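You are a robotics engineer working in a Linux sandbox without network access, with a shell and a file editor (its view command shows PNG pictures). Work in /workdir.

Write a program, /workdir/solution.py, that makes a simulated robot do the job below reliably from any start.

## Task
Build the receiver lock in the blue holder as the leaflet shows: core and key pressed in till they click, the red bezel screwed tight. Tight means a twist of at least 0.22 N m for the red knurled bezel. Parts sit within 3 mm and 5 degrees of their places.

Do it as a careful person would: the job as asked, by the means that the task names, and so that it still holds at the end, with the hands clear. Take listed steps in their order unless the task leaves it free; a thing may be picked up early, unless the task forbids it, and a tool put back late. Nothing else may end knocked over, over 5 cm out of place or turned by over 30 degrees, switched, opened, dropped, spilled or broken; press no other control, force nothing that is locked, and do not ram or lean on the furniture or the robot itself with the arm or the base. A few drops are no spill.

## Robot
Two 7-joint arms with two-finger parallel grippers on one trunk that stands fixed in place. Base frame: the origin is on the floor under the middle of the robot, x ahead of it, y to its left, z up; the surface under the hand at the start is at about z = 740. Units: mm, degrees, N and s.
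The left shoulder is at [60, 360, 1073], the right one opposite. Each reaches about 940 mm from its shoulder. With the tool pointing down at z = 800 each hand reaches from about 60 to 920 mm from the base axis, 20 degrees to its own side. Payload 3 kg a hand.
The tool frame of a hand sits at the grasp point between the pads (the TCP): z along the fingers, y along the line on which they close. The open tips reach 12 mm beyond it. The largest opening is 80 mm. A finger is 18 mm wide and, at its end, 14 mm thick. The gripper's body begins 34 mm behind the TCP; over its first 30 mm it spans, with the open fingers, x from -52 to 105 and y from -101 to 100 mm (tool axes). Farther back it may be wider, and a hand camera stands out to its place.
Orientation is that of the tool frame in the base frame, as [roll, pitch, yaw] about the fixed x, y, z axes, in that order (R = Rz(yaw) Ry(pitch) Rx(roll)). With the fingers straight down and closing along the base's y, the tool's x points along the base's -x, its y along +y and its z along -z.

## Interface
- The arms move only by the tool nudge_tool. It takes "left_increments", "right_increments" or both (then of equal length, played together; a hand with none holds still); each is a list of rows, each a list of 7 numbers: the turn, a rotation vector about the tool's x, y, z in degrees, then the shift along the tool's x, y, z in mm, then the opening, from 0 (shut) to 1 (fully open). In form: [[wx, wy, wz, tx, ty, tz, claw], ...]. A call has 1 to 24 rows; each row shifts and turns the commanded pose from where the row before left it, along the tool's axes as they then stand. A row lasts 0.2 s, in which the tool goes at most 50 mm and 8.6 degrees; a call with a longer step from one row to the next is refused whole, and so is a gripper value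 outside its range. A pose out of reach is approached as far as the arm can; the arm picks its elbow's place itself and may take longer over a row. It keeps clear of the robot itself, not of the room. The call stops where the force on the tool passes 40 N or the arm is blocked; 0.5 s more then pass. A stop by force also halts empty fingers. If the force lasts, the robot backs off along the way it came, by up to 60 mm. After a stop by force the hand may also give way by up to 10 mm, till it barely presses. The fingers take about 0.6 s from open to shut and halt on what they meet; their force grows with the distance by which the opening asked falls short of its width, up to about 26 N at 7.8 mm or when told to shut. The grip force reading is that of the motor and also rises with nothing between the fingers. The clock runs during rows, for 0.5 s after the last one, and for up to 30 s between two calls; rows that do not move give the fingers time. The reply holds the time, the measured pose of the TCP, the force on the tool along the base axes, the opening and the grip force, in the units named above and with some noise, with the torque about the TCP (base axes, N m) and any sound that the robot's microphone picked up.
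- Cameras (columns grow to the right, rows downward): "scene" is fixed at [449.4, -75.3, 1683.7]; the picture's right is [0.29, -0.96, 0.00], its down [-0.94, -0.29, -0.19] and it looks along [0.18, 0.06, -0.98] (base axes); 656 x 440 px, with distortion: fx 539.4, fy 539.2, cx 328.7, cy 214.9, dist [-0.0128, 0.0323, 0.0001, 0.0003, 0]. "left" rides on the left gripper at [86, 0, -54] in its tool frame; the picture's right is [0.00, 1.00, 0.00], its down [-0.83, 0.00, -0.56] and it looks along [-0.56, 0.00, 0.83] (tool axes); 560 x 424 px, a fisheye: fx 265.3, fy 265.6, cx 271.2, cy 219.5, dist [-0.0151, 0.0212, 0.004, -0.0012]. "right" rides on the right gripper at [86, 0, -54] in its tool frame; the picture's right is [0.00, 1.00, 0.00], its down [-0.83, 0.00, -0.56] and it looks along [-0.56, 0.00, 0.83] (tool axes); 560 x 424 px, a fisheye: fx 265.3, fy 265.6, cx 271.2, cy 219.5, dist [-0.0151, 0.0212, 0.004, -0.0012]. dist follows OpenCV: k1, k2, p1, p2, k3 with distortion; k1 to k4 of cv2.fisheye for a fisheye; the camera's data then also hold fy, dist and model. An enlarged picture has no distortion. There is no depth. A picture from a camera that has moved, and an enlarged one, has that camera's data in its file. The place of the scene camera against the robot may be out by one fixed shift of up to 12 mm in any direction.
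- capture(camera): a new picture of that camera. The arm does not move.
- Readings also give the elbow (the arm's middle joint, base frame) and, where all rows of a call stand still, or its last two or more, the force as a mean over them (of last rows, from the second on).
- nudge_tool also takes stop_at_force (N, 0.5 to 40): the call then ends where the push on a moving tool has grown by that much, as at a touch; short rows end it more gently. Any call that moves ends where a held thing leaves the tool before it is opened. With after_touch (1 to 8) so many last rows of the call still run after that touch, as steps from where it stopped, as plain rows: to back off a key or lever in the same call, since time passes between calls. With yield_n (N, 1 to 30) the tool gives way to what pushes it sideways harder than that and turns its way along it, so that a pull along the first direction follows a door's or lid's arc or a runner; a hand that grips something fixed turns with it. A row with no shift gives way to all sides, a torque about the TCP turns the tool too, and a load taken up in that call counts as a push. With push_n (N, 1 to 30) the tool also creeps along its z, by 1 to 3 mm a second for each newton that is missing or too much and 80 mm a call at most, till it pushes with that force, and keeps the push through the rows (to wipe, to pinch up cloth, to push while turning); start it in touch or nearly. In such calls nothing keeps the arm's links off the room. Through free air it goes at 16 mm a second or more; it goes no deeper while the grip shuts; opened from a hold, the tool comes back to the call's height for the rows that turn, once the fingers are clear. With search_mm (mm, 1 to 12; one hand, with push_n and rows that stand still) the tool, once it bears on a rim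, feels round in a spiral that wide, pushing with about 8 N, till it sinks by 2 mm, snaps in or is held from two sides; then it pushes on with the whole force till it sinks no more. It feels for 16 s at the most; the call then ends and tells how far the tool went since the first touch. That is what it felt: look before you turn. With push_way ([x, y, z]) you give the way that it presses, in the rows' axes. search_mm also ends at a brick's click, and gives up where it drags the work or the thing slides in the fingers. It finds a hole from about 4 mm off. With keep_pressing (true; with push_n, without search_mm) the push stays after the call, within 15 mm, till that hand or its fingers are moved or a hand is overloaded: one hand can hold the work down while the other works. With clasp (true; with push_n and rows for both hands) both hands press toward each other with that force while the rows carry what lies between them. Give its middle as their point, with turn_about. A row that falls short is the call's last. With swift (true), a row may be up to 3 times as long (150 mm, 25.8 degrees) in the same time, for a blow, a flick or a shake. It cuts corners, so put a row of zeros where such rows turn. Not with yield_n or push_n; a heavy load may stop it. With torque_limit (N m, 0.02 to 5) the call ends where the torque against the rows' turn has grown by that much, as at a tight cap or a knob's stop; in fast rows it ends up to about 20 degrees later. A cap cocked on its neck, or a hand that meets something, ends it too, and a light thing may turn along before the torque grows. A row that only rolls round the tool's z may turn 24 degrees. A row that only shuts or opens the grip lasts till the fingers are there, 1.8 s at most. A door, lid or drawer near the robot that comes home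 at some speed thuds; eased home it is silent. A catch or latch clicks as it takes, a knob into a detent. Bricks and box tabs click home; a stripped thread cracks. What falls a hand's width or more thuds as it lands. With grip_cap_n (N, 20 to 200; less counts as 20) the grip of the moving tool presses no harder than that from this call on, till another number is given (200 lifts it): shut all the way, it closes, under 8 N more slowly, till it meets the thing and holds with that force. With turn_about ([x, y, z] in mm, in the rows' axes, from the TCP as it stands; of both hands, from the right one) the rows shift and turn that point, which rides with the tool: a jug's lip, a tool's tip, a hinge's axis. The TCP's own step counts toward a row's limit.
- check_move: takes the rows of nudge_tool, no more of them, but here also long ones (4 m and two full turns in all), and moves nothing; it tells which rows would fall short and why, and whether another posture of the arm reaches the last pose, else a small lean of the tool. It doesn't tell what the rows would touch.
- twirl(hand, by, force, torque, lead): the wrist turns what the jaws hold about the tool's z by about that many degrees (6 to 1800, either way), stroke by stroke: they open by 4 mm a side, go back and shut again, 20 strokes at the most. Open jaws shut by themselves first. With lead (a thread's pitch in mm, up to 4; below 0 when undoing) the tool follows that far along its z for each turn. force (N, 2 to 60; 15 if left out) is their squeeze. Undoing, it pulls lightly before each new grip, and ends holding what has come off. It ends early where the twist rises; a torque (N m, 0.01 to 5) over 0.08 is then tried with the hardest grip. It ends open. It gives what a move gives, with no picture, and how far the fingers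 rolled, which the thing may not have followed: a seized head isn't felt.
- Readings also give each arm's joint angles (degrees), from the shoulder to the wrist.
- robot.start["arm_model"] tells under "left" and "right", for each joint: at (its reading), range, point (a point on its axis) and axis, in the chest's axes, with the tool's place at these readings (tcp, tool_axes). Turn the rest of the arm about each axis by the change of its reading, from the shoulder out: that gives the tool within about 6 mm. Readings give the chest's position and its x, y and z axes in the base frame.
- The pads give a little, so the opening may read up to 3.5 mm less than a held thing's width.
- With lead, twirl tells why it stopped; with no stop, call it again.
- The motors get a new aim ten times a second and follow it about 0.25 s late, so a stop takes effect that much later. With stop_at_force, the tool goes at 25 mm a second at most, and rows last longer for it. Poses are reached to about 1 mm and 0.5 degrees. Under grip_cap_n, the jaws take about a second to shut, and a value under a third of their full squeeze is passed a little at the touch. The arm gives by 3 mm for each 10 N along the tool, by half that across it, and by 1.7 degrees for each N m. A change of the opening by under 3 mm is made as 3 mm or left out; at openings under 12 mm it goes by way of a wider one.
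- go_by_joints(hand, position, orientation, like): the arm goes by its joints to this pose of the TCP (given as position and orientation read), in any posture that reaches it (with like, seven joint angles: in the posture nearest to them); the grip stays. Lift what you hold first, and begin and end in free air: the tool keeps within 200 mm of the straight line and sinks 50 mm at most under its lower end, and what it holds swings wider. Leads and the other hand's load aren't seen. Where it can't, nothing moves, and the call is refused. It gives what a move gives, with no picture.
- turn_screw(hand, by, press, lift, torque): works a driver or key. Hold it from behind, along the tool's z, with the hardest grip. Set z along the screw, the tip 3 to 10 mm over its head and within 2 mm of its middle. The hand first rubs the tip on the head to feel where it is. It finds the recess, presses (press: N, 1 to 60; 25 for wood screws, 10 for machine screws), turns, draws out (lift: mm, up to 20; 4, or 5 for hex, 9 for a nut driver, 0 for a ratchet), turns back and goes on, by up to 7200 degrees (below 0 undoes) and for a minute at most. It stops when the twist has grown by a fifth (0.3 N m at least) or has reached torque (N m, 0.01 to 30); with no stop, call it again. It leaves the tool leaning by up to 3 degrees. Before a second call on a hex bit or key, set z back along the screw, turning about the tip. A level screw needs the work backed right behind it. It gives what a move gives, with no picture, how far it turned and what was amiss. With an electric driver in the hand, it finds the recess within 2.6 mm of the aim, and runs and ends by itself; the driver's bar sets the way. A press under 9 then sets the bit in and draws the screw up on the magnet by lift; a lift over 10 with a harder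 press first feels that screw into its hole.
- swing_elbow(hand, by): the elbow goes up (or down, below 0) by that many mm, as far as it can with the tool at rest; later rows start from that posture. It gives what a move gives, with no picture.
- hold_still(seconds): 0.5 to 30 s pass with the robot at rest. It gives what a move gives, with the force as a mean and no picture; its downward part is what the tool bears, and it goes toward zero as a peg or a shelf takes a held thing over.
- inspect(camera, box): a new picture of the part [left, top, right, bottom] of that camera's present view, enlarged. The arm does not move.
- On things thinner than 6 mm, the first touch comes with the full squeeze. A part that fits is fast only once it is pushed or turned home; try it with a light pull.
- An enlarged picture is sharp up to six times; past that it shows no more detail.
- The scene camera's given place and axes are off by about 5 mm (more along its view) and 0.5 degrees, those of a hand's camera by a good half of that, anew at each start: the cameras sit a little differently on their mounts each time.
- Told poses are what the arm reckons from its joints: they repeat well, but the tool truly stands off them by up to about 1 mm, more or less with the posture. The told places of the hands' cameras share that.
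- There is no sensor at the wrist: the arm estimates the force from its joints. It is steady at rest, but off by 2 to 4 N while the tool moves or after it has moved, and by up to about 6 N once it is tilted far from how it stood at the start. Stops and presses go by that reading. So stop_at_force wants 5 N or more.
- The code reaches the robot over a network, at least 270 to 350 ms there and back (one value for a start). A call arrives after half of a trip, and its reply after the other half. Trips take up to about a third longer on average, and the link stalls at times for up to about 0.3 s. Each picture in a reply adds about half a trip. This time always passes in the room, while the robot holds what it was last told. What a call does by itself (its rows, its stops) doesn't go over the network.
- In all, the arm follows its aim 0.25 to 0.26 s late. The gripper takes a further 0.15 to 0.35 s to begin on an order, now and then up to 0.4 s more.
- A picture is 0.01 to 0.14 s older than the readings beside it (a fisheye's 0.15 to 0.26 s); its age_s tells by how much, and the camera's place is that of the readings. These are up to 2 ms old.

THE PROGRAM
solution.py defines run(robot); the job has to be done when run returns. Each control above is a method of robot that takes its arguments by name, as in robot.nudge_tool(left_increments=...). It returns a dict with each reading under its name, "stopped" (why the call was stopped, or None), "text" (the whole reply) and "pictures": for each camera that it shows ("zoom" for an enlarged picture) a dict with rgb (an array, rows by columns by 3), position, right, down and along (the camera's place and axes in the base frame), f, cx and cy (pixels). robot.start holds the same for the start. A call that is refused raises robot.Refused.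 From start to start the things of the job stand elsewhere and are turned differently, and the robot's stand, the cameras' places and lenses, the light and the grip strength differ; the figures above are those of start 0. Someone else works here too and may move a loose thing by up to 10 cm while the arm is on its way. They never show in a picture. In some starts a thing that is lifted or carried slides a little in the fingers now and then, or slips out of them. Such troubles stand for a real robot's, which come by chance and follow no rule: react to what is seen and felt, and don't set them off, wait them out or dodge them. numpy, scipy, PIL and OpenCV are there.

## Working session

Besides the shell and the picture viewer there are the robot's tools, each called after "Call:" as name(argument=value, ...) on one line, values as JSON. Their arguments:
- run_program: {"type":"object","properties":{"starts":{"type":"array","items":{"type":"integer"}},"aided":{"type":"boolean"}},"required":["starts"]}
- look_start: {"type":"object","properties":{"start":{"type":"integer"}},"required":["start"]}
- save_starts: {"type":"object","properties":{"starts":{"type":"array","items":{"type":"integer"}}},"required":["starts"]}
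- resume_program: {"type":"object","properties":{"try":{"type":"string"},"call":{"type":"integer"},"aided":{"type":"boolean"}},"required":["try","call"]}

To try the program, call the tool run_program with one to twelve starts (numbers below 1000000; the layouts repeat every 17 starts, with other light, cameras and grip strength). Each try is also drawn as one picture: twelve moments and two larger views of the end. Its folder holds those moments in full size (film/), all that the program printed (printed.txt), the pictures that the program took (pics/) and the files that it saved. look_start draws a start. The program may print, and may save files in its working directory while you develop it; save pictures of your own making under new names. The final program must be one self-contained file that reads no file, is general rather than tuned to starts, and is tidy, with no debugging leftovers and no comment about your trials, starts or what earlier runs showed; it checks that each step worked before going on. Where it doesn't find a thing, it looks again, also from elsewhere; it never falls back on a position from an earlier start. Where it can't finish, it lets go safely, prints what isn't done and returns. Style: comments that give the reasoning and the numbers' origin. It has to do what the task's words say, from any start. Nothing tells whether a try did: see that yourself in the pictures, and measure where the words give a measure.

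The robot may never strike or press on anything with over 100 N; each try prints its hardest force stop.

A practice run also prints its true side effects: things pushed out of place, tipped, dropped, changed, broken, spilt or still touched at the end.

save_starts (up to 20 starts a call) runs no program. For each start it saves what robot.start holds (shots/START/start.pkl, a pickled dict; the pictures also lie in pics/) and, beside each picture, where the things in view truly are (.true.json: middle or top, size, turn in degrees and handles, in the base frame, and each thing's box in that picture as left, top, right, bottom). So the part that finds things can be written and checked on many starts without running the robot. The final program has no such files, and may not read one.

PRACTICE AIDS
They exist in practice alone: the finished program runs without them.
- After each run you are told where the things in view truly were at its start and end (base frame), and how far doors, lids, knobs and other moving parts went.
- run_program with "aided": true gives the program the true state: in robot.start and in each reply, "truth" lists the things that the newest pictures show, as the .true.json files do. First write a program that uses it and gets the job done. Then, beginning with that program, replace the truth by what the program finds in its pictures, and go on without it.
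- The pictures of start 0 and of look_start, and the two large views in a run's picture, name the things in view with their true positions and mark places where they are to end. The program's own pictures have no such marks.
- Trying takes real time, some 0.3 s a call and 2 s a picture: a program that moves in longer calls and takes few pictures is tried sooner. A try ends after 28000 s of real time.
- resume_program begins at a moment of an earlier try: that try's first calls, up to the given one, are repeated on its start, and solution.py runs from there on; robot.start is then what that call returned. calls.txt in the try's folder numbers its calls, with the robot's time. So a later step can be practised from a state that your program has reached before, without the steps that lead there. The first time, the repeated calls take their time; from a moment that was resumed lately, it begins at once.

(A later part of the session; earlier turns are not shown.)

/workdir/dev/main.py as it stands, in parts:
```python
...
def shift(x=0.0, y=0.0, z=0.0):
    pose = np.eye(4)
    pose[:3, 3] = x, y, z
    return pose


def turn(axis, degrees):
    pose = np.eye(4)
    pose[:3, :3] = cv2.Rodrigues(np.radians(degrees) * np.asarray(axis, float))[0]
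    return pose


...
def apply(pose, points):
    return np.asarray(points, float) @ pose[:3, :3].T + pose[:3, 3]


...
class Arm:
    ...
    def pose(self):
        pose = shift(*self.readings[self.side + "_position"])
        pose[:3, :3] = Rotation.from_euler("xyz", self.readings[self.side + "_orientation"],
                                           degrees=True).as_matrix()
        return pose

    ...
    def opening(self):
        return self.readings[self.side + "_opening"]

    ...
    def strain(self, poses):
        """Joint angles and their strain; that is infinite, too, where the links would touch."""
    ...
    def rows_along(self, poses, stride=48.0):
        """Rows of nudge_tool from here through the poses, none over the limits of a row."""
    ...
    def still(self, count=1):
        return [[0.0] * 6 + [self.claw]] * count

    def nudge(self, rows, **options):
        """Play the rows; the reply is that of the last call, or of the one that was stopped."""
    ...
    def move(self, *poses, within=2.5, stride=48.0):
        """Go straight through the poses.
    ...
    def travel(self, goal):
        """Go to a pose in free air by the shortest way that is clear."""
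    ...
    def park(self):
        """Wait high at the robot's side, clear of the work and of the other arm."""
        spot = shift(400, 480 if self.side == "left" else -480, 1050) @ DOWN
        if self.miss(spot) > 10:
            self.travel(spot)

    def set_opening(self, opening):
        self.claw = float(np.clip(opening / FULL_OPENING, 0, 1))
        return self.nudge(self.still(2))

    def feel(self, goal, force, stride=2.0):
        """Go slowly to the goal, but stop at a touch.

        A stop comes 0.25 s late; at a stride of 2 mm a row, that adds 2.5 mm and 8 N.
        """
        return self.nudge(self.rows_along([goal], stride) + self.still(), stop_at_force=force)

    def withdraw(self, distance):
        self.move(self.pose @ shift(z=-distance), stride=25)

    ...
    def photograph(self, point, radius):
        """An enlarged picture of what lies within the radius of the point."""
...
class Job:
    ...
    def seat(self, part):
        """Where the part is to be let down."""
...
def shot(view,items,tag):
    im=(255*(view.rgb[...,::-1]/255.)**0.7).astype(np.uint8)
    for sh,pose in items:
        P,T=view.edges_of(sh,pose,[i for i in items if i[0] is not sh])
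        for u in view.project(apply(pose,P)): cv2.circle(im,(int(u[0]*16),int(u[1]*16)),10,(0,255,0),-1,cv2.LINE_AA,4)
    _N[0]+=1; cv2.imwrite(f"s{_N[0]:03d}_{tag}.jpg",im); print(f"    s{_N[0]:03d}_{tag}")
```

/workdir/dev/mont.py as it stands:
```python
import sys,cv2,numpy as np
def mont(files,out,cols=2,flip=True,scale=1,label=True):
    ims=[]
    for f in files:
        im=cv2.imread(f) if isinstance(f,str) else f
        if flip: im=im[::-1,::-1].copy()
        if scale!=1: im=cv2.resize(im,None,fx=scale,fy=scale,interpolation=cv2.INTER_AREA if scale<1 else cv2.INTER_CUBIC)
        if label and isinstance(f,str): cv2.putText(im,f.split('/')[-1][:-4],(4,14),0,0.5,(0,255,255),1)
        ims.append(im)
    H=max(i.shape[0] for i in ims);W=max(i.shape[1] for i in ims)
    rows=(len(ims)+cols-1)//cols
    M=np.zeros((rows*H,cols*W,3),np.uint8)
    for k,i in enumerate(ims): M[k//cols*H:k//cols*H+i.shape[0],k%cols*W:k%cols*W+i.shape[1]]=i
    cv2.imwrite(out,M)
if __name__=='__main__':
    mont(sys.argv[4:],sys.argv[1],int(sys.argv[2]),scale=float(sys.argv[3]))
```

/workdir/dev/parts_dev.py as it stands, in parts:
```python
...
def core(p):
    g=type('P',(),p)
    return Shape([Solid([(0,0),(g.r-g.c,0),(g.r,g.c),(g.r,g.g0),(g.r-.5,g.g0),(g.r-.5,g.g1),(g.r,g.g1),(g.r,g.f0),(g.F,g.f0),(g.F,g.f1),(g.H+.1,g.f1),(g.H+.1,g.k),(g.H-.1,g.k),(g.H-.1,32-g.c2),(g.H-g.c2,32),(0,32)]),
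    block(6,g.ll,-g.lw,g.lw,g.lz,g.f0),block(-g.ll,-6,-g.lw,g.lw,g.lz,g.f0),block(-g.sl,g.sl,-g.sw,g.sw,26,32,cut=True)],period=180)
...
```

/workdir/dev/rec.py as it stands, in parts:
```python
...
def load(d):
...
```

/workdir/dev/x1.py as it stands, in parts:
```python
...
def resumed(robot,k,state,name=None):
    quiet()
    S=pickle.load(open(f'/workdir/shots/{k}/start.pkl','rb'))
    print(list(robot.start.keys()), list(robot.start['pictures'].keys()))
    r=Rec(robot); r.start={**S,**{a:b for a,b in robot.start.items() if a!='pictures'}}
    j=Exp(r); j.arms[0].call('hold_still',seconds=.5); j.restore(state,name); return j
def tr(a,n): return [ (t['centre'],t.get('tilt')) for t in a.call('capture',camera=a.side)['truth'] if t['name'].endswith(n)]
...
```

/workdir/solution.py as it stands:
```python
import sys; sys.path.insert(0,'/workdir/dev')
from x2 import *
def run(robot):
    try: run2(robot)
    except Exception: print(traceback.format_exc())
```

View /workdir/tmp/m.png

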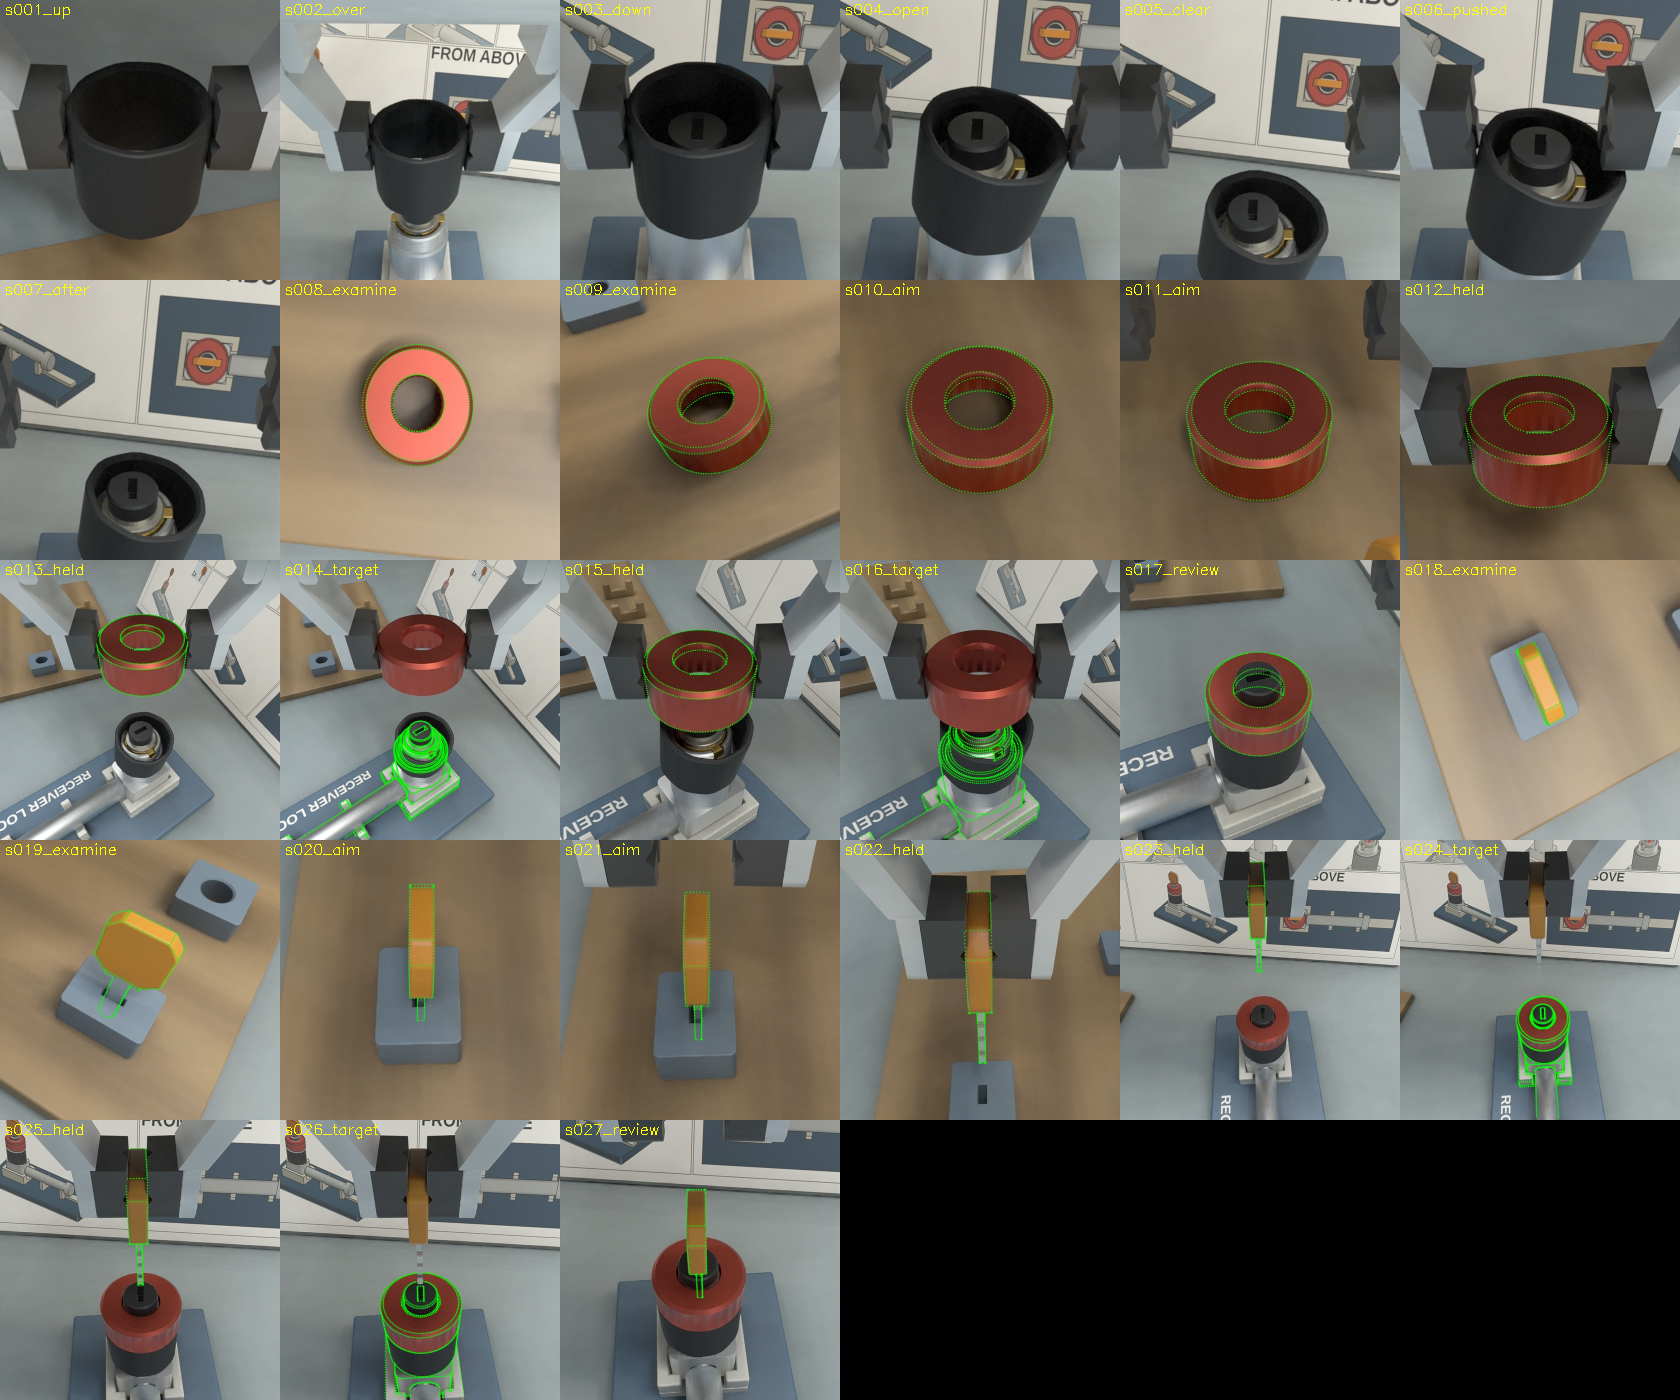

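```bash
cd /workdir; python3 - <<'E'
import sys; sys.path.insert(0,'/workdir/dev')
from rec import load
L=load('/workdir/runs/014_start0')
for i,(n,k,o) in enumerate(L):
    if not isinstance(o,dict): continue
    if 'heard' in o['text']: print(i,n,[l for l in o['text'].split('\n') if 'heard' in l])
def show(i):
    n,k,o=L[i]; t={t['name'].split()[-1]:t for t in o.get('truth',[])}
    print(i,n,{a:(b if not isinstance(b,list) else len(b)) for a,b in k.items()},o.get('time_s'),o.get('right_position'),o.get('right_wrist_force'),o.get('right_ft_torque'),[(a,t[a]['centre'],t[a].get('tilt'),t[a]['yaw']) for a in ('bezel','key','boot') if a in t],(o['stopped'] or '')[:30])
for i in list(range(75,84))+list(range(106,121)): show(i)
print(L[81][2]['text']); print({k:v for k,v in L[81][2].items() if k not in('text','truth','pictures') and not k.startswith(('left','right','chest'))})
print([t for t in L[118][2]['truth'] if t['name'].split()[-1] in ('key','core','bezel','holder')])
E
tail -5 runs/014_start0/printed.txt; ls runs/014_start0 runs/014_start0/film
```

```text
115 nudge_tool ['heard: snap']
75 nudge_tool {'right_increments': 2} 527.2 [688.1, -116.3, 847.7] [0.5, 0.7, -0.2] [0.14, 0.07, 0.01] [('bezel', [688.0, -117.0, 840.0], 1, -101.0), ('key', [577.0, 94.0, 775.0], 3, -95.0), ('boot', [689.0, -118.0, 815.0], 11, -75.0)] 
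76 nudge_tool {'right_increments': 2} 528.4 [689.4, -116.3, 847.9] [-0.1, 1.2, -0.6] [0.01, -0.01, -0.01] [('bezel', [689.0, -117.0, 840.0], 0, -101.0), ('key', [577.0, 94.0, 775.0], 3, -95.0), ('boot', [689.0, -118.0, 815.0], 11, -75.0)] 
77 nudge_tool {'right_increments': 2} 529.6 [689.3, -116.2, 847.9] [0.0, 1.2, -0.6] [0.01, 0.0, -0.01] [('bezel', [689.0, -117.0, 840.0], 0, -101.0), ('key', [577.0, 94.0, 775.0], 3, -95.0), ('boot', [689.0, -118.0, 815.0], 11, -75.0)] 
78 nudge_tool {'right_increments': 10, 'stop_at_force': 8} 532.5 [688.9, -116.9, 832.0] [-0.3, 0.2, 2.5] [0.01, -0.03, 0.02] [('bezel', [689.0, -117.0, 824.0], 1, -101.0), ('key', [577.0, 94.0, 775.0], 3, -95.0), ('boot', [689.0, -116.0, 797.0], 1, -82.0)] 
79 nudge_tool {'right_increments': 12, 'stop_at_force': 6} 535.1 [689.2, -116.2, 828.8] [-2.4, 1.9, 2.6] [-0.08, -0.31, 0.02] [('bezel', [689.0, -116.0, 821.0], 0, -101.0), ('key', [577.0, 94.0, 775.0], 3, -95.0), ('boot', [689.0, -116.0, 797.0], 0, -82.0)] stopped in row 9 (right hand):
80 twirl {'hand': 'right', 'by': 900, 'force': 20, 'torque': 0.3, 'lead': 2} 600.1 [687.4, -117.1, 828.2] [-0.8, 0.6, 0.2] [-0.08, -0.07, -0.05] [('bezel', [688.0, -115.0, 818.0], 0, 85.0), ('key', [577.0, 94.0, 775.0], 3, -95.0), ('boot', [689.0, -115.0, 797.0], 0, -81.0)] 
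81 twirl {'hand': 'right', 'by': 900, 'force': 20, 'torque': 0.3, 'lead': 2} 628.2 [687.8, -115.9, 828.1] [0.2, 0.7, 0.7] [-0.02, -0.07, 0.0] [('bezel', [689.0, -116.0, 817.0], 0, -133.0), ('key', [577.0, 94.0, 775.0], 3, -95.0), ('boot', [689.0, -116.0, 797.0], 0, -82.0)] the twist at the wrist rose to
82 nudge_tool {'right_increments': 2} 629.6 [687.8, -115.8, 828.0] [0.1, 0.8, 0.7] [-0.03, -0.07, -0.01] [('bezel', [689.0, -116.0, 817.0], 0, -133.0), ('key', [577.0, 94.0, 775.0], 3, -95.0), ('boot', [689.0, -116.0, 797.0], 0, -82.0)] 
83 nudge_tool {'right_increments': 3} 631.1 [686.4, -116.2, 873.6] [-1.4, 0.8, 0.8] [-0.15, -0.22, 0.12] [('bezel', [689.0, -116.0, 817.0], 0, -133.0), ('key', [577.0, 94.0, 775.0], 3, -95.0), ('boot', [689.0, -116.0, 797.0], 0, -82.0)] 
106 inspect {'camera': 'right', 'box': 4} None None None None [('bezel', [689.0, -116.0, 817.0], 0, -133.0), ('key', [690.0, -115.0, 900.0], 2, -173.0), ('boot', [689.0, -116.0, 797.0], 0, -82.0)] 
107 nudge_tool {'right_increments': 2} 682.9 [689.8, -116.1, 886.1] [-0.2, -0.6, 0.4] [0.12, -0.02, 0.05] [('bezel', [689.0, -116.0, 817.0], 0, -133.0), ('key', [691.0, -116.0, 861.0], 1, -174.0), ('boot', [689.0, -116.0, 797.0], 0, -82.0)] 
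108 inspect {'camera': 'right', 'box': 4} None None None None [('bezel', [689.0, -116.0, 817.0], 0, -133.0), ('key', [691.0, -116.0, 861.0], 1, -174.0), ('boot', [689.0, -116.0, 797.0], 0, -82.0)] 
109 nudge_tool {'right_increments': 2} 684.8 [689.0, -116.2, 883.0] [-2.1, 0.2, 2.3] [0.05, -0.25, 0.14] [('bezel', [689.0, -116.0, 817.0], 0, -133.0), ('key', [691.0, -116.0, 858.0], 1, -174.0), ('boot', [689.0, -116.0, 797.0], 0, -82.0)] 
110 nudge_tool {'right_increments': 2} 686.0 [689.0, -116.2, 881.8] [0.2, -1.0, 3.3] [0.17, -0.01, 0.13] [('bezel', [689.0, -116.0, 817.0], 0, -133.0), ('key', [691.0, -116.0, 857.0], 1, -174.0), ('boot', [689.0, -116.0, 797.0], 0, -82.0)] 
111 nudge_tool {'right_increments': 2} 687.4 [689.1, -116.2, 881.8] [-0.7, 0.3, 1.7] [0.02, -0.08, 0.16] [('bezel', [689.0, -116.0, 817.0], 0, -133.0), ('key', [691.0, -116.0, 857.0], 1, -174.0), ('boot', [689.0, -116.0, 797.0], 0, -82.0)] 
112 nudge_tool {'right_increments': 2} 688.7 [690.2, -116.0, 882.7] [-1.0, 0.8, 0.5] [-0.03, -0.09, 0.05] [('bezel', [689.0, -116.0, 817.0], 0, -133.0), ('key', [691.0, -116.0, 858.0], 1, -174.0), ('boot', [689.0, -116.0, 797.0], 0, -82.0)] 
113 nudge_tool {'right_increments': 15, 'stop_at_force': 8} 690.6 [689.2, -115.8, 878.2] [-1.6, 0.2, 0.9] [0.05, -0.04, 0.06] [('bezel', [689.0, -116.0, 817.0], 0, -132.0), ('key', [691.0, -116.0, 854.0], 1, -174.0), ('boot', [689.0, -116.0, 797.0], 0, -81.0)] stopped in row 5 (right hand):
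114 nudge_tool {'right_increments': 24, 'stop_at_force': 30} 696.2 [689.7, -115.9, 865.1] [-3.3, 0.0, 5.1] [-0.24, 0.1, 0.03] [('bezel', [690.0, -116.0, 817.0], 1, -132.0), ('key', [691.0, -116.0, 840.0], 1, -174.0), ('boot', [690.0, -116.0, 797.0], 1, -81.0)] 
115 nudge_tool {'right_increments': 24, 'stop_at_force': 30} 701.9 [690.0, -115.5, 857.4] [-9.7, -1.9, 16.8] [-0.2, 0.1, 0.01] [('bezel', [690.0, -116.0, 817.0], 1, -132.0), ('key', [691.0, -115.0, 833.0], 1, -174.0), ('boot', [690.0, -116.0, 797.0], 1, -81.0)] 
116 nudge_tool {'right_increments': 4, 'stop_at_force': 30} 703.5 [689.9, -115.4, 857.3] [-9.4, -1.8, 18.8] [-0.21, 0.06, 0.01] [('bezel', [690.0, -116.0, 817.0], 1, -132.0), ('key', [691.0, -115.0, 833.0], 1, -174.0), ('boot', [690.0, -115.0, 797.0], 1, -81.0)] 
117 nudge_tool {'right_increments': 2} 705.9 [689.5, -115.6, 857.4] [-3.0, 0.6, 2.0] [-0.1, -0.2, 0.04] [('bezel', [689.0, -116.0, 817.0], 0, -132.0), ('key', [690.0, -116.0, 833.0], 0, -174.0), ('boot', [689.0, -116.0, 797.0], 0, -81.0)] 
118 nudge_tool {'right_increments': 3} 707.3 [689.7, -116.5, 892.9] [-1.6, 1.6, 0.5] [-0.06, 0.0, -0.15] [('bezel', [689.0, -116.0, 817.0], 0, -132.0), ('key', [690.0, -116.0, 833.0], 0, -174.0), ('boot', [689.0, -116.0, 797.0], 0, -81.0)] 
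119 nudge_tool {'right_increments': 2} 708.6 [688.7, -115.8, 902.5] [-3.3, -0.4, 0.5] [0.18, -0.24, -0.22] [('bezel', [689.0, -116.0, 817.0], 0, -132.0), ('key', [690.0, -116.0, 833.0], 0, -174.0), ('boot', [689.0, -116.0, 797.0], 0, -81.0)] 
120 inspect {'camera': 'right', 'box': 4} None None None None [('bezel', [689.0, -116.0, 817.0], 0, -132.0), ('key', [690.0, -116.0, 833.0], 0, -174.0), ('boot', [689.0, -116.0, 797.0], 0, -81.0)] 
time_s: 628.2
left_position: [399.4, 479.6, 1050.1]
left_orientation: [180.0, -0.3, -179.7]
left_wrist_force: [0.5, -1.1, 0.9]
left_mean force: [0.53, -1.09, 0.87]
left_ft_torque: [0.11, 0.06, -0.12]
left_opening: 59.8
left_grip_force: 0.1
left_joint angles: [-134.5, 60.1, 124.3, 149.3, -46.6, 79.9, 20.3]
left_elbow: [-66.9, 587.1, 1270.9]
right_position: [687.8, -115.9, 828.1]
right_orientation: [-178.9, 1.0, -104.0]
right_wrist_force: [0.2, 0.7, 0.7]
right_mean force: [-0.24, 0.7, 0.85]
right_ft_torque: [-0.02, -0.07, 0.0]
right_opening: 53.6
right_grip_force: 0.1
right_joint angles: [11.0, 39.9, 11.3, 99.0, -10.7, 40.7, -48.3]
right_elbow: [317.1, -294.0, 1262.9]
chest position: [0.1, -0.0, 1073.0]
chest axes: [[1.0, 0.0, 0.0], [0.0, 1.0, 0.0], [0.0, 0.0, 1.0]]
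stops so far: 1, the hardest at 42 N
fingers rolled: 199.0
strokes: 4
stopped: the twist at the wrist rose to the torque asked for
{'stopped': 'the twist at the wrist rose to the torque asked for', 'time_s': 628.2, 'stops so far': '1, the hardest at 42 N', 'fingers rolled': 199.0, 'strokes': 4}
[{'name': 'blue lock holder', 'centre': [632.0, -125.0, 756.0], 'size': [205.0, 90.0, 32.0], 'yaw': -170.0, 'tilt': 0, 'foot_top_z': [740.0, 772.0]}, {'name': 'black faced core', 'centre': [689.0, -116.0, 814.0], 'size': [19.0, 19.0, 32.0], 'yaw': -174.0, 'tilt': 0, 'foot_top_z': [798.0, 830.0]}, {'name': 'red knurled bezel', 'centre': [689.0, -116.0, 817.0], 'size': [35.0, 35.0, 15.0], 'yaw': -132.0, 'tilt': 0, 'foot_top_z': [810.0, 825.0]}, {'name': 'orange key', 'centre': [690.0, -116.0, 833.0], 'size': [24.0, 6.0, 53.0], 'yaw': -174.0, 'tilt': 0, 'foot_top_z': [806.0, 859.0]}]
runs/014_start0:
bezel.pkl
boot.pkl
calls.txt
film
film.png
key.pkl
log.pkl
out.txt
pics
printed.txt
s001_up.jpg
s002_over.jpg
s003_down.jpg
s004_open.jpg
s005_clear.jpg
s006_pushed.jpg
s007_after.jpg
s008_examine.jpg
s009_examine.jpg
s010_aim.jpg
s011_aim.jpg
s012_held.jpg
s013_held.jpg
s014_target.jpg
s015_held.jpg
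s016_target.jpg
s017_review.jpg
s018_examine.jpg
s019_examine.jpg
s020_aim.jpg
s021_aim.jpg
s022_held.jpg
s023_held.jpg
s024_target.jpg
s025_held.jpg
s026_target.jpg
s027_review.jpg
solution.py
thread.pkl

runs/014_start0/film:
00_411s.png
01_434s.png
02_457s.png
03_457s.png
04_483s.png
05_509s.png
06_600s.png
07_635s.png
08_671s.png
09_671s.png
10_707s.png
11_713s.png
```

View /workdir/runs/014_start0/film.png

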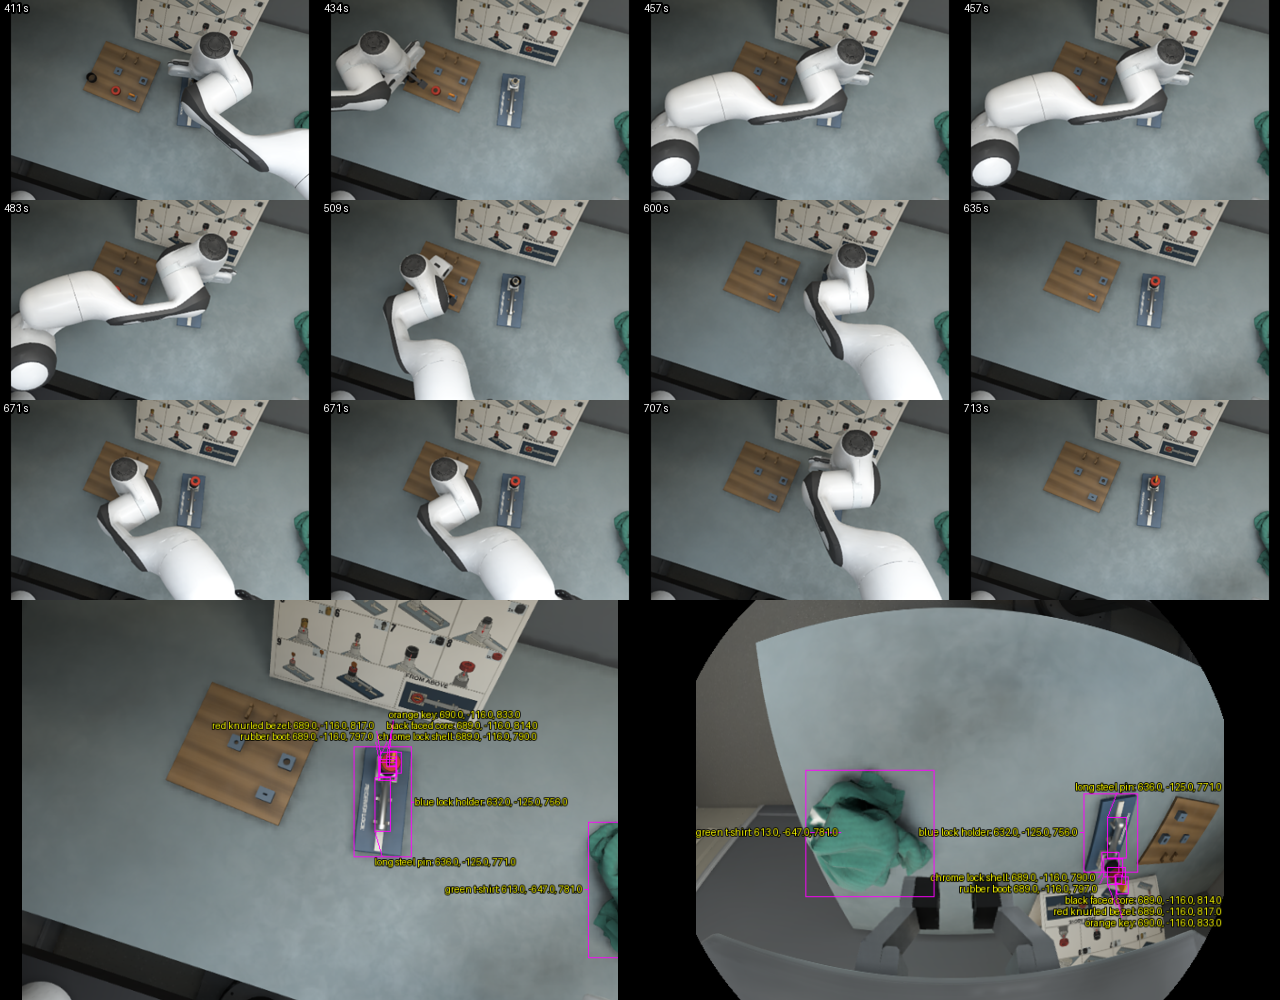

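```bash
cd /workdir
head -3 runs/014_start0/calls.txt; grep -n twirl runs/014_start0/calls.txt; sed -n 238,246p runs/014_start0/calls.txt
cat > dev/x3.py <<'E'
from x1 import *
def run3(robot):
    j=resumed(robot,0,'/workdir/runs/011_start0/core.pkl')
    a=j.arms[1]; a.other.park()
    def pic(tag,n='boot',r=32):
        v=a.photograph(apply(a.pose,[0,0,12]),r); shot(v,[],tag); log(tag,a.pose[:3,3],a.opening,a.readings[a.side+'_grip_force'],a.force,tr(a,n)); return v
    def st(tag): log(tag,a.pose[:3,3],a.opening,a.force,[(t['centre'],t['tilt']) for t in a.readings['truth'] if t['name'].endswith('boot')])
    a.set_opening(48); a.travel(shift(602,270,850)@turn(Z,70)@DOWN)
    g=shift(603,270,772)@turn(Z,70)@DOWN; a.move(shift(z=40)@g,within=.6); a.move(g,stride=10); a.set_opening(32.4); g=a.pose
    a.move(shift(z=35)@g,stride=10)
    c=j.world['shell'][1]; del j.world['boot']
    T=[c@shift(z=70+23+10)@turn(Z,y)@DOWN for y in range(0,360,20)]; jo,s_=a.strain(T); t=T[np.argmin(s_+np.abs(jo-a.joints).max(1)/200)]
    a.travel(shift(z=30)@t); t[:3,3]=c[:3,3]+[0,0,23]
    for dx,dy,w in ((0,0,35.6),(1,0,35.6),(0,1,35.6),(-1.2,-.7,35.6),(0,0,35.),(1,1,35.)):
        log('---',dx,dy,w); u=t@shift(dx,dy)
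        a.move(shift(z=72)@u,within=.5); r=a.feel(shift(z=51)@u,8); st('at shoulder')
        a.set_opening(w); st('eased'); r=a.feel(shift(z=30)@u,8); st('down'); log(r['stopped']); a.set_opening(44); st('open'); pic('open')
        z=[t['centre'][2] for t in a.readings['truth'] if t['name'].endswith('boot')][0]
        g=t.copy(); g[2,3]=z+10; a.move(g); a.set_opening(w); a.feel(shift(z=53)@t,10); st('lifted'); a.set_opening(32.4 if w>35.2 else 31.8)
E
sed -i 's/x2/x3/; s/run2/run3/' solution.py
```

```text
1 1.1 s nudge_tool
2 1.4 s inspect
3 3.1 s nudge_tool
303:303 600.1 s twirl
304:304 628.2 s twirl
238 440.1 s capture
239 444.0 s nudge_tool
240 445.2 s nudge_tool
241 446.4 s nudge_tool
242 446.8 s inspect
243 447.3 s capture
244 448.7 s nudge_tool
245 449.9 s nudge_tool
246 451.1 s nudge_tool
```

Call:
resume_program(try="011_start0", call=223, aided=true)

```text
start 0: the program ran to its end; ended at 579 s after 92 calls; force stops 0; side effects: none; picture: runs/015_start0/film.png
truly, at the start (base frame, mm): blue lock holder middle [632.0, -125.0, 756.0], turned -170.0 degrees; chrome lock shell middle [692.0, 272.0, 779.0], turned -14.0 degrees; long steel pin middle [725.0, 163.0, 765.0], turned -5.0 degrees; dark plunger middle [779.0, 163.0, 750.0], turned -93.0 degrees; brass barrel middle [635.0, 104.0, 762.0], turned -9.0 degrees; rubber boot middle [603.0, 270.0, 762.0], turned -8.0 degrees; black faced core middle [609.0, 67.0, 758.0], turned -22.0 degrees; red knurled bezel middle [582.0, 164.0, 756.0], turned -95.0 degrees; orange key middle [577.0, 94.0, 775.0], turned -95.0 degrees; receiver parts board middle [647.0, 163.0, 752.0], turned -95.0 degrees
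truly, at the end (base frame, mm): blue lock holder middle [632.0, -125.0, 756.0], turned -170.0 degrees; chrome lock shell middle [689.0, -116.0, 790.0], turned 10.0 degrees; long steel pin middle [637.0, -124.0, 771.0], turned -82.0 degrees; brass barrel middle [689.0, -116.0, 807.0], turned -171.0 degrees; rubber boot middle [689.0, -116.0, 797.0], turned -80.0 degrees; black faced core middle [689.0, -116.0, 814.0], turned -172.0 degrees; red knurled bezel middle [582.0, 164.0, 756.0], turned -95.0 degrees; orange key middle [577.0, 94.0, 775.0], turned -95.0 degrees; receiver lock leaflet middle [910.0, -45.0, 873.0], turned -90.0 degrees; receiver parts board middle [647.0, 163.0, 752.0], turned -95.0 degrees; green t-shirt middle [613.0, -647.0, 781.0], its own corners (two of the hem, then the upper outer ends) [[744.0, -648.0, 743.0], [597.0, -671.0, 742.0], [710.0, -542.0, 741.0], [698.0, -713.0, 741.0]], the middle of its top edge [483.0, -621.0, 748.0], 13% lying open
```

```bash
cd /workdir/runs/015_start0; tail -n +2 out.txt | cut -c1-200
```

```text
[  25] --- 0 0 35.6
[  32] at shoulder [ 690.6 -116.2  835.5] 33.5 [ 0.8 -0.9  1.7] [([690.0, -116.0, 825.0], 0)]
[  34] eased [ 690.6 -116.2  835.7] 36.4 [ 1.  -1.2  1.9] [([692.0, -116.0, 818.0], 14)]
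[  40] down [ 689.4 -116.6  813. ] 36.4 [ 0.4 -1.4  1.6] [([691.0, -116.0, 815.0], 10)]
[  40] None
[  42] open [ 689.4 -116.6  813. ] 44.3 [ 0.5 -1.5  1.5] [([691.0, -116.0, 814.0], 10)]
    s001_open
[  44] open [ 689.4 -116.6  813. ] 44.3 0.0 [ 0.5 -1.5  1.5] [([691.0, -116.0, 814.0], 10)]
[  51] lifted [ 690.5 -116.7  836.6] 35.3 [ 0.1 -0.7 -0.3] [([689.0, -115.0, 797.0], 0)]
[  52] --- 1 0 35.6
[  58] at shoulder [ 689.2 -115.7  834.1] 32.4 [ 0.1 -2.   3.5] [([689.0, -115.0, 797.0], 0)]
[  59] eased [ 689.2 -115.6  834.4] 35.3 [-0.2 -2.2  2.1] [([689.0, -115.0, 797.0], 0)]
[  63] down [ 688.9 -115.9  814.8] 35.3 [ 0.4 -1.   1.3] [([689.0, -116.0, 797.0], 0)]
[  63] None
[  64] open [ 688.9 -115.9  814.8] 44.3 [ 0.4 -1.   1.4] [([689.0, -116.0, 797.0], 0)]
    s002_open
[  66] open [ 688.9 -115.9  814.8] 44.3 0.0 [ 0.4 -1.   1.4] [([689.0, -116.0, 797.0], 0)]
[  73] lifted [ 690.2 -116.3  836.7] 35.3 [ 1.  -0.8  0.1] [([689.0, -116.0, 797.0], 0)]
[  74] --- 0 1 35.6
[  79] at shoulder [ 689.5 -114.7  835.7] 32.4 [-0.7 -0.3  1.9] [([689.0, -116.0, 797.0], 0)]
[  80] eased [ 689.5 -114.8  835.8] 35.3 [-0.9 -0.2  1.2] [([689.0, -116.0, 797.0], 0)]
[  85] down [ 689.3 -114.5  813.4] 35.3 [ 0.  -1.3  2. ] [([689.0, -115.0, 797.0], 0)]
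[  85] None
[  86] open [ 689.3 -114.6  813.6] 44.3 [ 0.2 -1.2  2. ] [([689.0, -115.0, 797.0], 0)]
    s003_open
[  88] open [ 689.3 -114.6  813.6] 44.3 0.1 [ 0.2 -1.2  2. ] [([689.0, -115.0, 797.0], 0)]
[  94] lifted [ 690.3 -116.3  837.4] 35.3 [ 0.9 -2.2  0.4] [([689.0, -117.0, 797.0], 0)]
[  95] --- -1.2 -0.7 35.6
[  99] at shoulder [ 692.  -116.5  835.1] 32.4 [ 0.3 -1.9  2.2] [([689.0, -117.0, 797.0], 0)]
[ 100] eased [ 692.  -116.5  835.2] 35.3 [ 0.3 -1.8  2.3] [([689.0, -117.0, 797.0], 0)]
[ 105] down [ 690.6 -116.9  814.5] 35.3 [-0.6 -1.9  1.2] [([689.0, -117.0, 797.0], 0)]
[ 105] None
[ 107] open [ 690.6 -117.   814.5] 44.3 [-0.2 -0.7  0.8] [([689.0, -117.0, 797.0], 0)]
    s004_open
[ 109] open [ 690.6 -117.   814.5] 44.3 0.0 [-0.2 -0.7  0.8] [([689.0, -117.0, 797.0], 0)]
[ 115] lifted [ 690.8 -117.5  837. ] 35.3 [ 1.1 -0.1 -0.4] [([689.0, -116.0, 797.0], 0)]
[ 116] --- 0 0 35.0
[ 121] at shoulder [ 690.3 -115.3  835.3] 32.4 [-0.4 -0.4  1.1] [([689.0, -116.0, 797.0], 0)]
[ 122] eased [ 690.3 -115.3  835.4] 35.3 [-0.4 -0.4  0.9] [([689.0, -116.0, 797.0], 0)]
[ 125] down [ 690.5 -116.2  814.3] 35.3 [-0.4  0.5  1.8] [([689.0, -117.0, 797.0], 0)]
[ 125] None
[ 126] open [ 690.4 -116.3  814.4] 44.3 [-0.4  0.5  1.8] [([689.0, -117.0, 797.0], 0)]
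    s005_open
[ 128] open [ 690.4 -116.3  814.4] 44.3 0.1 [-0.4  0.5  1.8] [([689.0, -117.0, 797.0], 0)]
[ 133] lifted [ 689.8 -116.6  836.9] 35.3 [-0.9 -1.  -1.1] [([689.0, -117.0, 797.0], 0)]
[ 134] --- 1 1 35.0
[ 140] at shoulder [ 688.9 -115.3  835.9] 31.3 [0.  0.  1.9] [([689.0, -117.0, 797.0], 0)]
[ 141] eased [ 688.9 -115.3  835.9] 35.3 [0.2 0.2 1.5] [([689.0, -117.0, 797.0], 0)]
[ 147] down [ 688.5 -116.1  817.6] 35.3 [-1.5 -0.1  8.4] [([689.0, -117.0, 795.0], 0)]
[ 147] None
[ 151] open [ 688.6 -116.4  817. ] 44.3 [ 0.3 -0.2  1.4] [([689.0, -116.0, 797.0], 0)]
    s006_open
[ 153] open [ 688.6 -116.4  817. ] 44.3 0.0 [ 0.3 -0.2  1.4] [([689.0, -116.0, 797.0], 0)]
[ 159] lifted [ 690.1 -116.4  836.9] 35.3 [-1.1 -0.6 -0.3] [([689.0, -116.0, 797.0], 0)]
```

```bash
cd /workdir; cat > dev/x3.py <<'E'
from x1 import *
def run3(robot):
    j=resumed(robot,0,'/workdir/runs/011_start0/core.pkl')
    a=j.arms[1]; a.other.park()
    def st(tag): log(tag,a.pose[:3,3]-t[:3,3],a.opening,a.force,[(t['centre'],t['tilt']) for t in a.readings['truth'] if t['name'].endswith('boot')])
    a.set_opening(48); a.travel(shift(602,270,850)@turn(Z,70)@DOWN)
    g=shift(603,270,772)@turn(Z,70)@DOWN; a.move(shift(z=40)@g,within=.6); a.move(g,stride=10); a.set_opening(31); g=a.pose
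    a.move(shift(z=35)@g,stride=10)
    c=j.world['shell'][1]; del j.world['boot']
    T=[c@shift(z=70+23+10)@turn(Z,y)@DOWN for y in range(0,360,20)]; jo,s_=a.strain(T); t=T[np.argmin(s_+np.abs(jo-a.joints).max(1)/200)]
    a.travel(shift(z=30)@t); t[:3,3]=c[:3,3]+[0,0,23]
    for dx,dy,w in ((0,0,34.2),(1.2,0,34.2),(0,1.2,34.2),(-1.2,-.7,34.2)):
        log('---',dx,dy,w); u=t@shift(dx,dy)
        a.move(shift(z=76)@u)
        for z in (71,66,60,55,51): a.feel(shift(z=z)@u,12); st(z)
        a.set_opening(w); st('eased'); r=a.feel(shift(z=36)@u,10); st('down'); log(r['stopped']); a.set_opening(44); st('open')
        z=[t['centre'][2] for t in a.readings['truth'] if t['name'].endswith('boot')][0]
        g=t.copy(); g[2,3]=z+10; a.move(g); a.set_opening(34); a.feel(shift(z=54)@t,15); st('lifted'); a.set_opening(31)
    a.move(shift(z=100)@t); a.travel(shift(602,270,850)@turn(Z,70)@DOWN); a.move(shift(603,270,776)@turn(Z,70)@DOWN); a.set_opening(50); a.withdraw(80); a.park()
    for a,p in ((j.arms[0],(600,-250,850)),(j.arms[0],(760,-50,880)),(j.arms[1],(780,200,850)),(j.arms[1],(560,100,850))):
        a.other.park()
        for yaw in (0,80):
            t=shift(*p)@turn(Z,yaw)@DOWN
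            for steps in ((12,8,4,2,0),(16,10,5,0),):
                a.travel(shift(z=40)@t); E=[]
                for z in (*steps,-4,-12): a.nudge(a.rows_along([shift(z=z)@t],4)+a.still()); E.append(a.pose[:3,3]-t[:3,3]-z*Z)
                log(a.side,p,yaw,steps,np.array(E).T.round(1).tolist())
E

```

```text
(no output)
```

Call:
resume_program(try="011_start0", call=223, aided=true)

```text
start 0: the program ran to its end; ended at 617 s after 106 calls; force stops 0; side effects: none; picture: runs/016_start0/film.png
truly, at the start (base frame, mm): blue lock holder middle [632.0, -125.0, 756.0], turned -170.0 degrees; chrome lock shell middle [692.0, 272.0, 779.0], turned -14.0 degrees; long steel pin middle [725.0, 163.0, 765.0], turned -5.0 degrees; dark plunger middle [779.0, 163.0, 750.0], turned -93.0 degrees; brass barrel middle [635.0, 104.0, 762.0], turned -9.0 degrees; rubber boot middle [603.0, 270.0, 762.0], turned -8.0 degrees; black faced core middle [609.0, 67.0, 758.0], turned -22.0 degrees; red knurled bezel middle [582.0, 164.0, 756.0], turned -95.0 degrees; orange key middle [577.0, 94.0, 775.0], turned -95.0 degrees; receiver parts board middle [647.0, 163.0, 752.0], turned -95.0 degrees
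truly, at the end (base frame, mm): blue lock holder middle [632.0, -125.0, 756.0], turned -170.0 degrees; chrome lock shell middle [689.0, -116.0, 790.0], turned 10.0 degrees; long steel pin middle [637.0, -124.0, 771.0], turned -82.0 degrees; brass barrel middle [689.0, -116.0, 807.0], turned -171.0 degrees; rubber boot middle [603.0, 268.0, 762.0], turned -21.0 degrees; black faced core middle [689.0, -116.0, 814.0], turned -172.0 degrees; red knurled bezel middle [582.0, 164.0, 756.0], turned -95.0 degrees; orange key middle [577.0, 94.0, 775.0], turned -95.0 degrees; receiver lock leaflet middle [910.0, -45.0, 873.0], turned -90.0 degrees; receiver parts board middle [647.0, 163.0, 752.0], turned -95.0 degrees
```

```bash
cd /workdir/runs/016_start0; tail -n +2 out.txt | cut -c1-220
```

```text
[  26] --- 0 0 34.2
[  30] 71 [-0.37 -0.4  71.43] 32.0 [-0.1 -1.3  0.7] [([690.0, -116.0, 846.0], 0)]
[  32] 66 [ 0.33 -0.   65.53] 32.0 [ 0.6 -0.4  1. ] [([691.0, -116.0, 840.0], 1)]
[  34] 60 [ 0.03 -0.1  60.53] 32.0 [-0.3 -0.4  0.7] [([691.0, -116.0, 835.0], 1)]
[  36] 55 [-0.07 -0.   54.83] 32.0 [-0.9 -0.8  1.3] [([690.0, -116.0, 829.0], 1)]
[  38] 51 [-0.27  0.2  50.83] 32.0 [ 0.  -0.8  1.1] [([690.0, -116.0, 825.0], 0)]
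[  41] eased [-0.17  0.2  51.03] 34.9 [ 0.1 -1.2  1.2] [([692.0, -115.0, 820.0], 16)]
[  47] down [-0.27  0.3  36.63] 35.6 [1.1 0.  3.4] [([691.0, -115.0, 817.0], 12)]
[  47] None
[  50] open [-0.27  0.2  35.63] 43.9 [ 0.9 -0.4  1.7] [([691.0, -115.0, 817.0], 12)]
[  58] lifted [-0.37 -0.6  54.23] 35.6 [ 0.6 -2.   0.5] [([691.0, -116.0, 828.0], 11)]
[  60] --- 1.2 0 34.2
[  63] 71 [-1.77  0.1  70.93] 35.6 [-0.2 -1.6  0.6] [([690.0, -116.0, 845.0], 11)]
[  65] 66 [-0.77  0.1  66.13] 35.6 [-0.1 -2.   1.3] [([691.0, -115.0, 840.0], 11)]
[  67] 60 [-1.07 -0.1  60.03] 35.6 [ 0.4 -0.3  0.4] [([690.0, -116.0, 834.0], 11)]
[  69] 55 [-0.97  0.3  55.63] 35.6 [-0.3 -0.7  1.2] [([690.0, -116.0, 830.0], 11)]
[  72] 51 [-0.87 -0.   50.93] 35.6 [ 0.2 -0.7  1.4] [([690.0, -116.0, 825.0], 11)]
[  76] eased [-0.87 -0.1  51.03] 35.6 [-0.1 -0.9  1.3] [([690.0, -116.0, 825.0], 11)]
[  83] down [-0.47  0.3  38.53] 35.6 [0.6 0.3 7.3] [([691.0, -116.0, 816.0], 10)]
[  83] None
[  86] open [-0.47  0.4  38.53] 43.6 [ 0.9 -1.5  2.2] [([691.0, -116.0, 816.0], 10)]
[  95] lifted [ 0.43 -0.6  53.43] 35.6 [ 0.6 -0.8  0.7] [([691.0, -117.0, 827.0], 10)]
[  97] --- 0 1.2 34.2
[ 100] 71 [-0.17  0.4  70.73] 35.3 [ 0.3 -1.   1.2] [([691.0, -115.0, 844.0], 10)]
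[ 102] 66 [-0.17  1.4  65.73] 35.3 [-0.2 -0.6  0.2] [([691.0, -114.0, 840.0], 10)]
[ 105] 60 [-0.47  1.2  60.63] 35.3 [-0.3 -1.1  0.7] [([691.0, -115.0, 834.0], 10)]
[ 106] 55 [-0.47  1.3  54.83] 35.3 [ 0.  -0.8  1.1] [([691.0, -115.0, 829.0], 10)]
[ 108] 51 [ 0.03  1.4  51.13] 35.3 [ 0.  -1.6  1.4] [([691.0, -115.0, 825.0], 10)]
[ 110] eased [ 0.03  1.3  50.93] 35.6 [ 0.2 -1.   1.6] [([691.0, -115.0, 825.0], 10)]
[ 115] down [ 0.53  0.8  36.93] 35.6 [ 0.7 -1.   5. ] [([691.0, -115.0, 816.0], 11)]
[ 115] None
[ 118] open [ 0.53  0.8  35.73] 43.6 [ 1.2 -1.4  1.2] [([691.0, -115.0, 816.0], 11)]
[ 125] lifted [ 0.53 -0.5  53.63] 35.6 [ 0.1 -0.9  0. ] [([692.0, -116.0, 827.0], 11)]
[ 126] --- -1.2 -0.7 34.2
[ 130] 71 [ 1.83 -0.5  70.93] 35.3 [ 0.3 -1.4  2.1] [([693.0, -116.0, 845.0], 11)]
[ 132] 66 [ 1.13 -0.4  66.13] 35.3 [ 0.6 -2.6  1.9] [([692.0, -116.0, 840.0], 11)]
[ 134] 60 [ 1.03 -0.5  60.53] 35.3 [ 0.6 -1.8  3.3] [([692.0, -116.0, 834.0], 11)]
[ 136] 55 [ 0.83 -0.4  55.63] 35.3 [-0.2 -2.   3. ] [([692.0, -116.0, 829.0], 11)]
[ 139] 51 [ 1.83 -0.6  50.33] 35.3 [-0.7 -1.7  2.3] [([693.0, -116.0, 824.0], 12)]
[ 143] eased [ 1.83 -0.5  50.33] 35.6 [-0.3 -1.7  2.4] [([693.0, -116.0, 824.0], 12)]
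[ 151] down [ 0.83 -0.3  36.63] 34.6 [-1.  -0.1  1.6] [([689.0, -117.0, 811.0], 5)]
[ 151] stopped in row 9 (left hand): the held thing left the tool; the commanded pose is now the measured one
[ 154] open [ 0.83 -0.4  36.63] 43.6 [-0.9 -0.9  1.6] [([688.0, -115.0, 797.0], 0)]
[ 163] lifted [ 0.03  0.2  53.33] 34.9 [ 1.2 -1.3  1.2] [([689.0, -116.0, 827.0], 0)]
[ 193] right (600, -250, 850) 0 (12, 8, 4, 2, 0) [[0.0, -0.3, 0.8, -0.3, -0.3, 0.2, 0.3], [-1.1, 0.1, 0.1, -0.1, 0.0, 0.2, 0.1], [0.5, -0.2, -0.6, 0.2, 0.2, -0.2, 0.0]]
[ 203] right (600, -250, 850) 0 (16, 10, 5, 0) [[0.1, -0.1, 0.1, 0.5, -0.5, 0.1], [-0.1, 0.0, 0.1, -0.1, -0.5, 0.4], [-0.2, 0.6, -0.4, -0.5, 0.1, 0.5]]
[ 214] right (600, -250, 850) 80 (12, 8, 4, 2, 0) [[0.0, 0.7, -0.7, 0.4, -0.4, 0.5, -0.1], [0.4, -0.4, 0.0, 0.0, -0.8, 0.7, -0.2], [0.0, -0.4, 0.5, -0.3, -0.4, 0.5, 0.1]]
[ 224] right (600, -250, 850) 80 (16, 10, 5, 0) [[0.1, 0.1, 0.2, -0.6, 0.0, -0.1], [0.2, 0.5, -0.1, -0.6, 0.0, -0.2], [0.0, 0.1, -0.4, 0.0, 0.6, -0.5]]
Traceback (most recent call last):
  File "solution.py", line 4, in run
    try: run3(robot)
         ~~~~^^^^^^^
  File "/workdir/dev/x3.py", line 25, in run3
    a.travel(shift(z=40)@t); E=[]
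    ~~~~~~~~^^^^^^^^^^^^^^^
  File "/workdir/dev/main.py", line 1008, in travel
    return self.move(*[q for p, q in zip(route, route[1:]) if not np.allclose(p, q)] or [goal])
           ~~~~~~~~~^^^^^^^^^^^^^^^^^^^^^^^^^^^^^^^^^^^^^^^^^^^^^^^^^^^^^^^^^^^^^^^^^^^^^^^^^^^
  File "/workdir/dev/main.py", line 979, in move
    raise Trouble(f"the {self.side} hand fell {self.miss(goal):.0f} mm short")
main.Trouble: the right hand fell 13 mm short
```

```bash
cd /workdir
python3 - <<'E'
import sys,json; sys.path.insert(0,'/workdir/dev')
from mont import mont
mont([f'/workdir/shots/{k}/pics/000_scene.png' for k in range(16)],'/workdir/tmp/m.png',4,flip=False,scale=.65,label=False)
for k in range(17):
    d=json.load(open(f'/workdir/shots/{k}/pics/000_scene.json')); print(k,[round(v) for v in d['position']],[round(v,2) for v in d['along']],round(d['f']),d.get('model'))
E
```

```text
0 [449, -75, 1684] [0.18, 0.06, -0.98] 539 radial
1 [214, 536, 1307] [0.54, -0.67, -0.52] 548 radial
2 [404, -32, 1705] [0.32, 0.13, -0.94] 556 radial
3 [366, -16, 1671] [0.31, -0.06, -0.95] 588 radial
4 [438, 50, 1692] [0.25, -0.04, -0.97] 588 radial
5 [479, 70, 1699] [0.22, -0.16, -0.96] 546 radial
6 [423, 47, 1693] [0.18, 0.05, -0.98] 519 radial
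7 [314, 2, 1708] [0.36, -0.02, -0.93] 588 radial
8 [349, 56, 1706] [0.36, -0.22, -0.91] 588 radial
9 [264, 33, 1666] [0.39, 0.08, -0.92] 587 radial
10 [366, 45, 1661] [0.36, -0.01, -0.93] 552 radial
11 [464, -48, 1689] [0.26, 0.1, -0.96] 588 radial
12 [433, -60, 1703] [0.17, 0.14, -0.97] 436 radial
13 [396, 16, 1661] [0.27, 0.01, -0.96] 588 radial
14 [461, -55, 1675] [0.33, 0.19, -0.93] 588 radial
15 [369, 16, 1684] [0.24, 0.06, -0.97] 533 radial
16 [406, 264, 1679] [0.31, -0.19, -0.93] 568 radial
```

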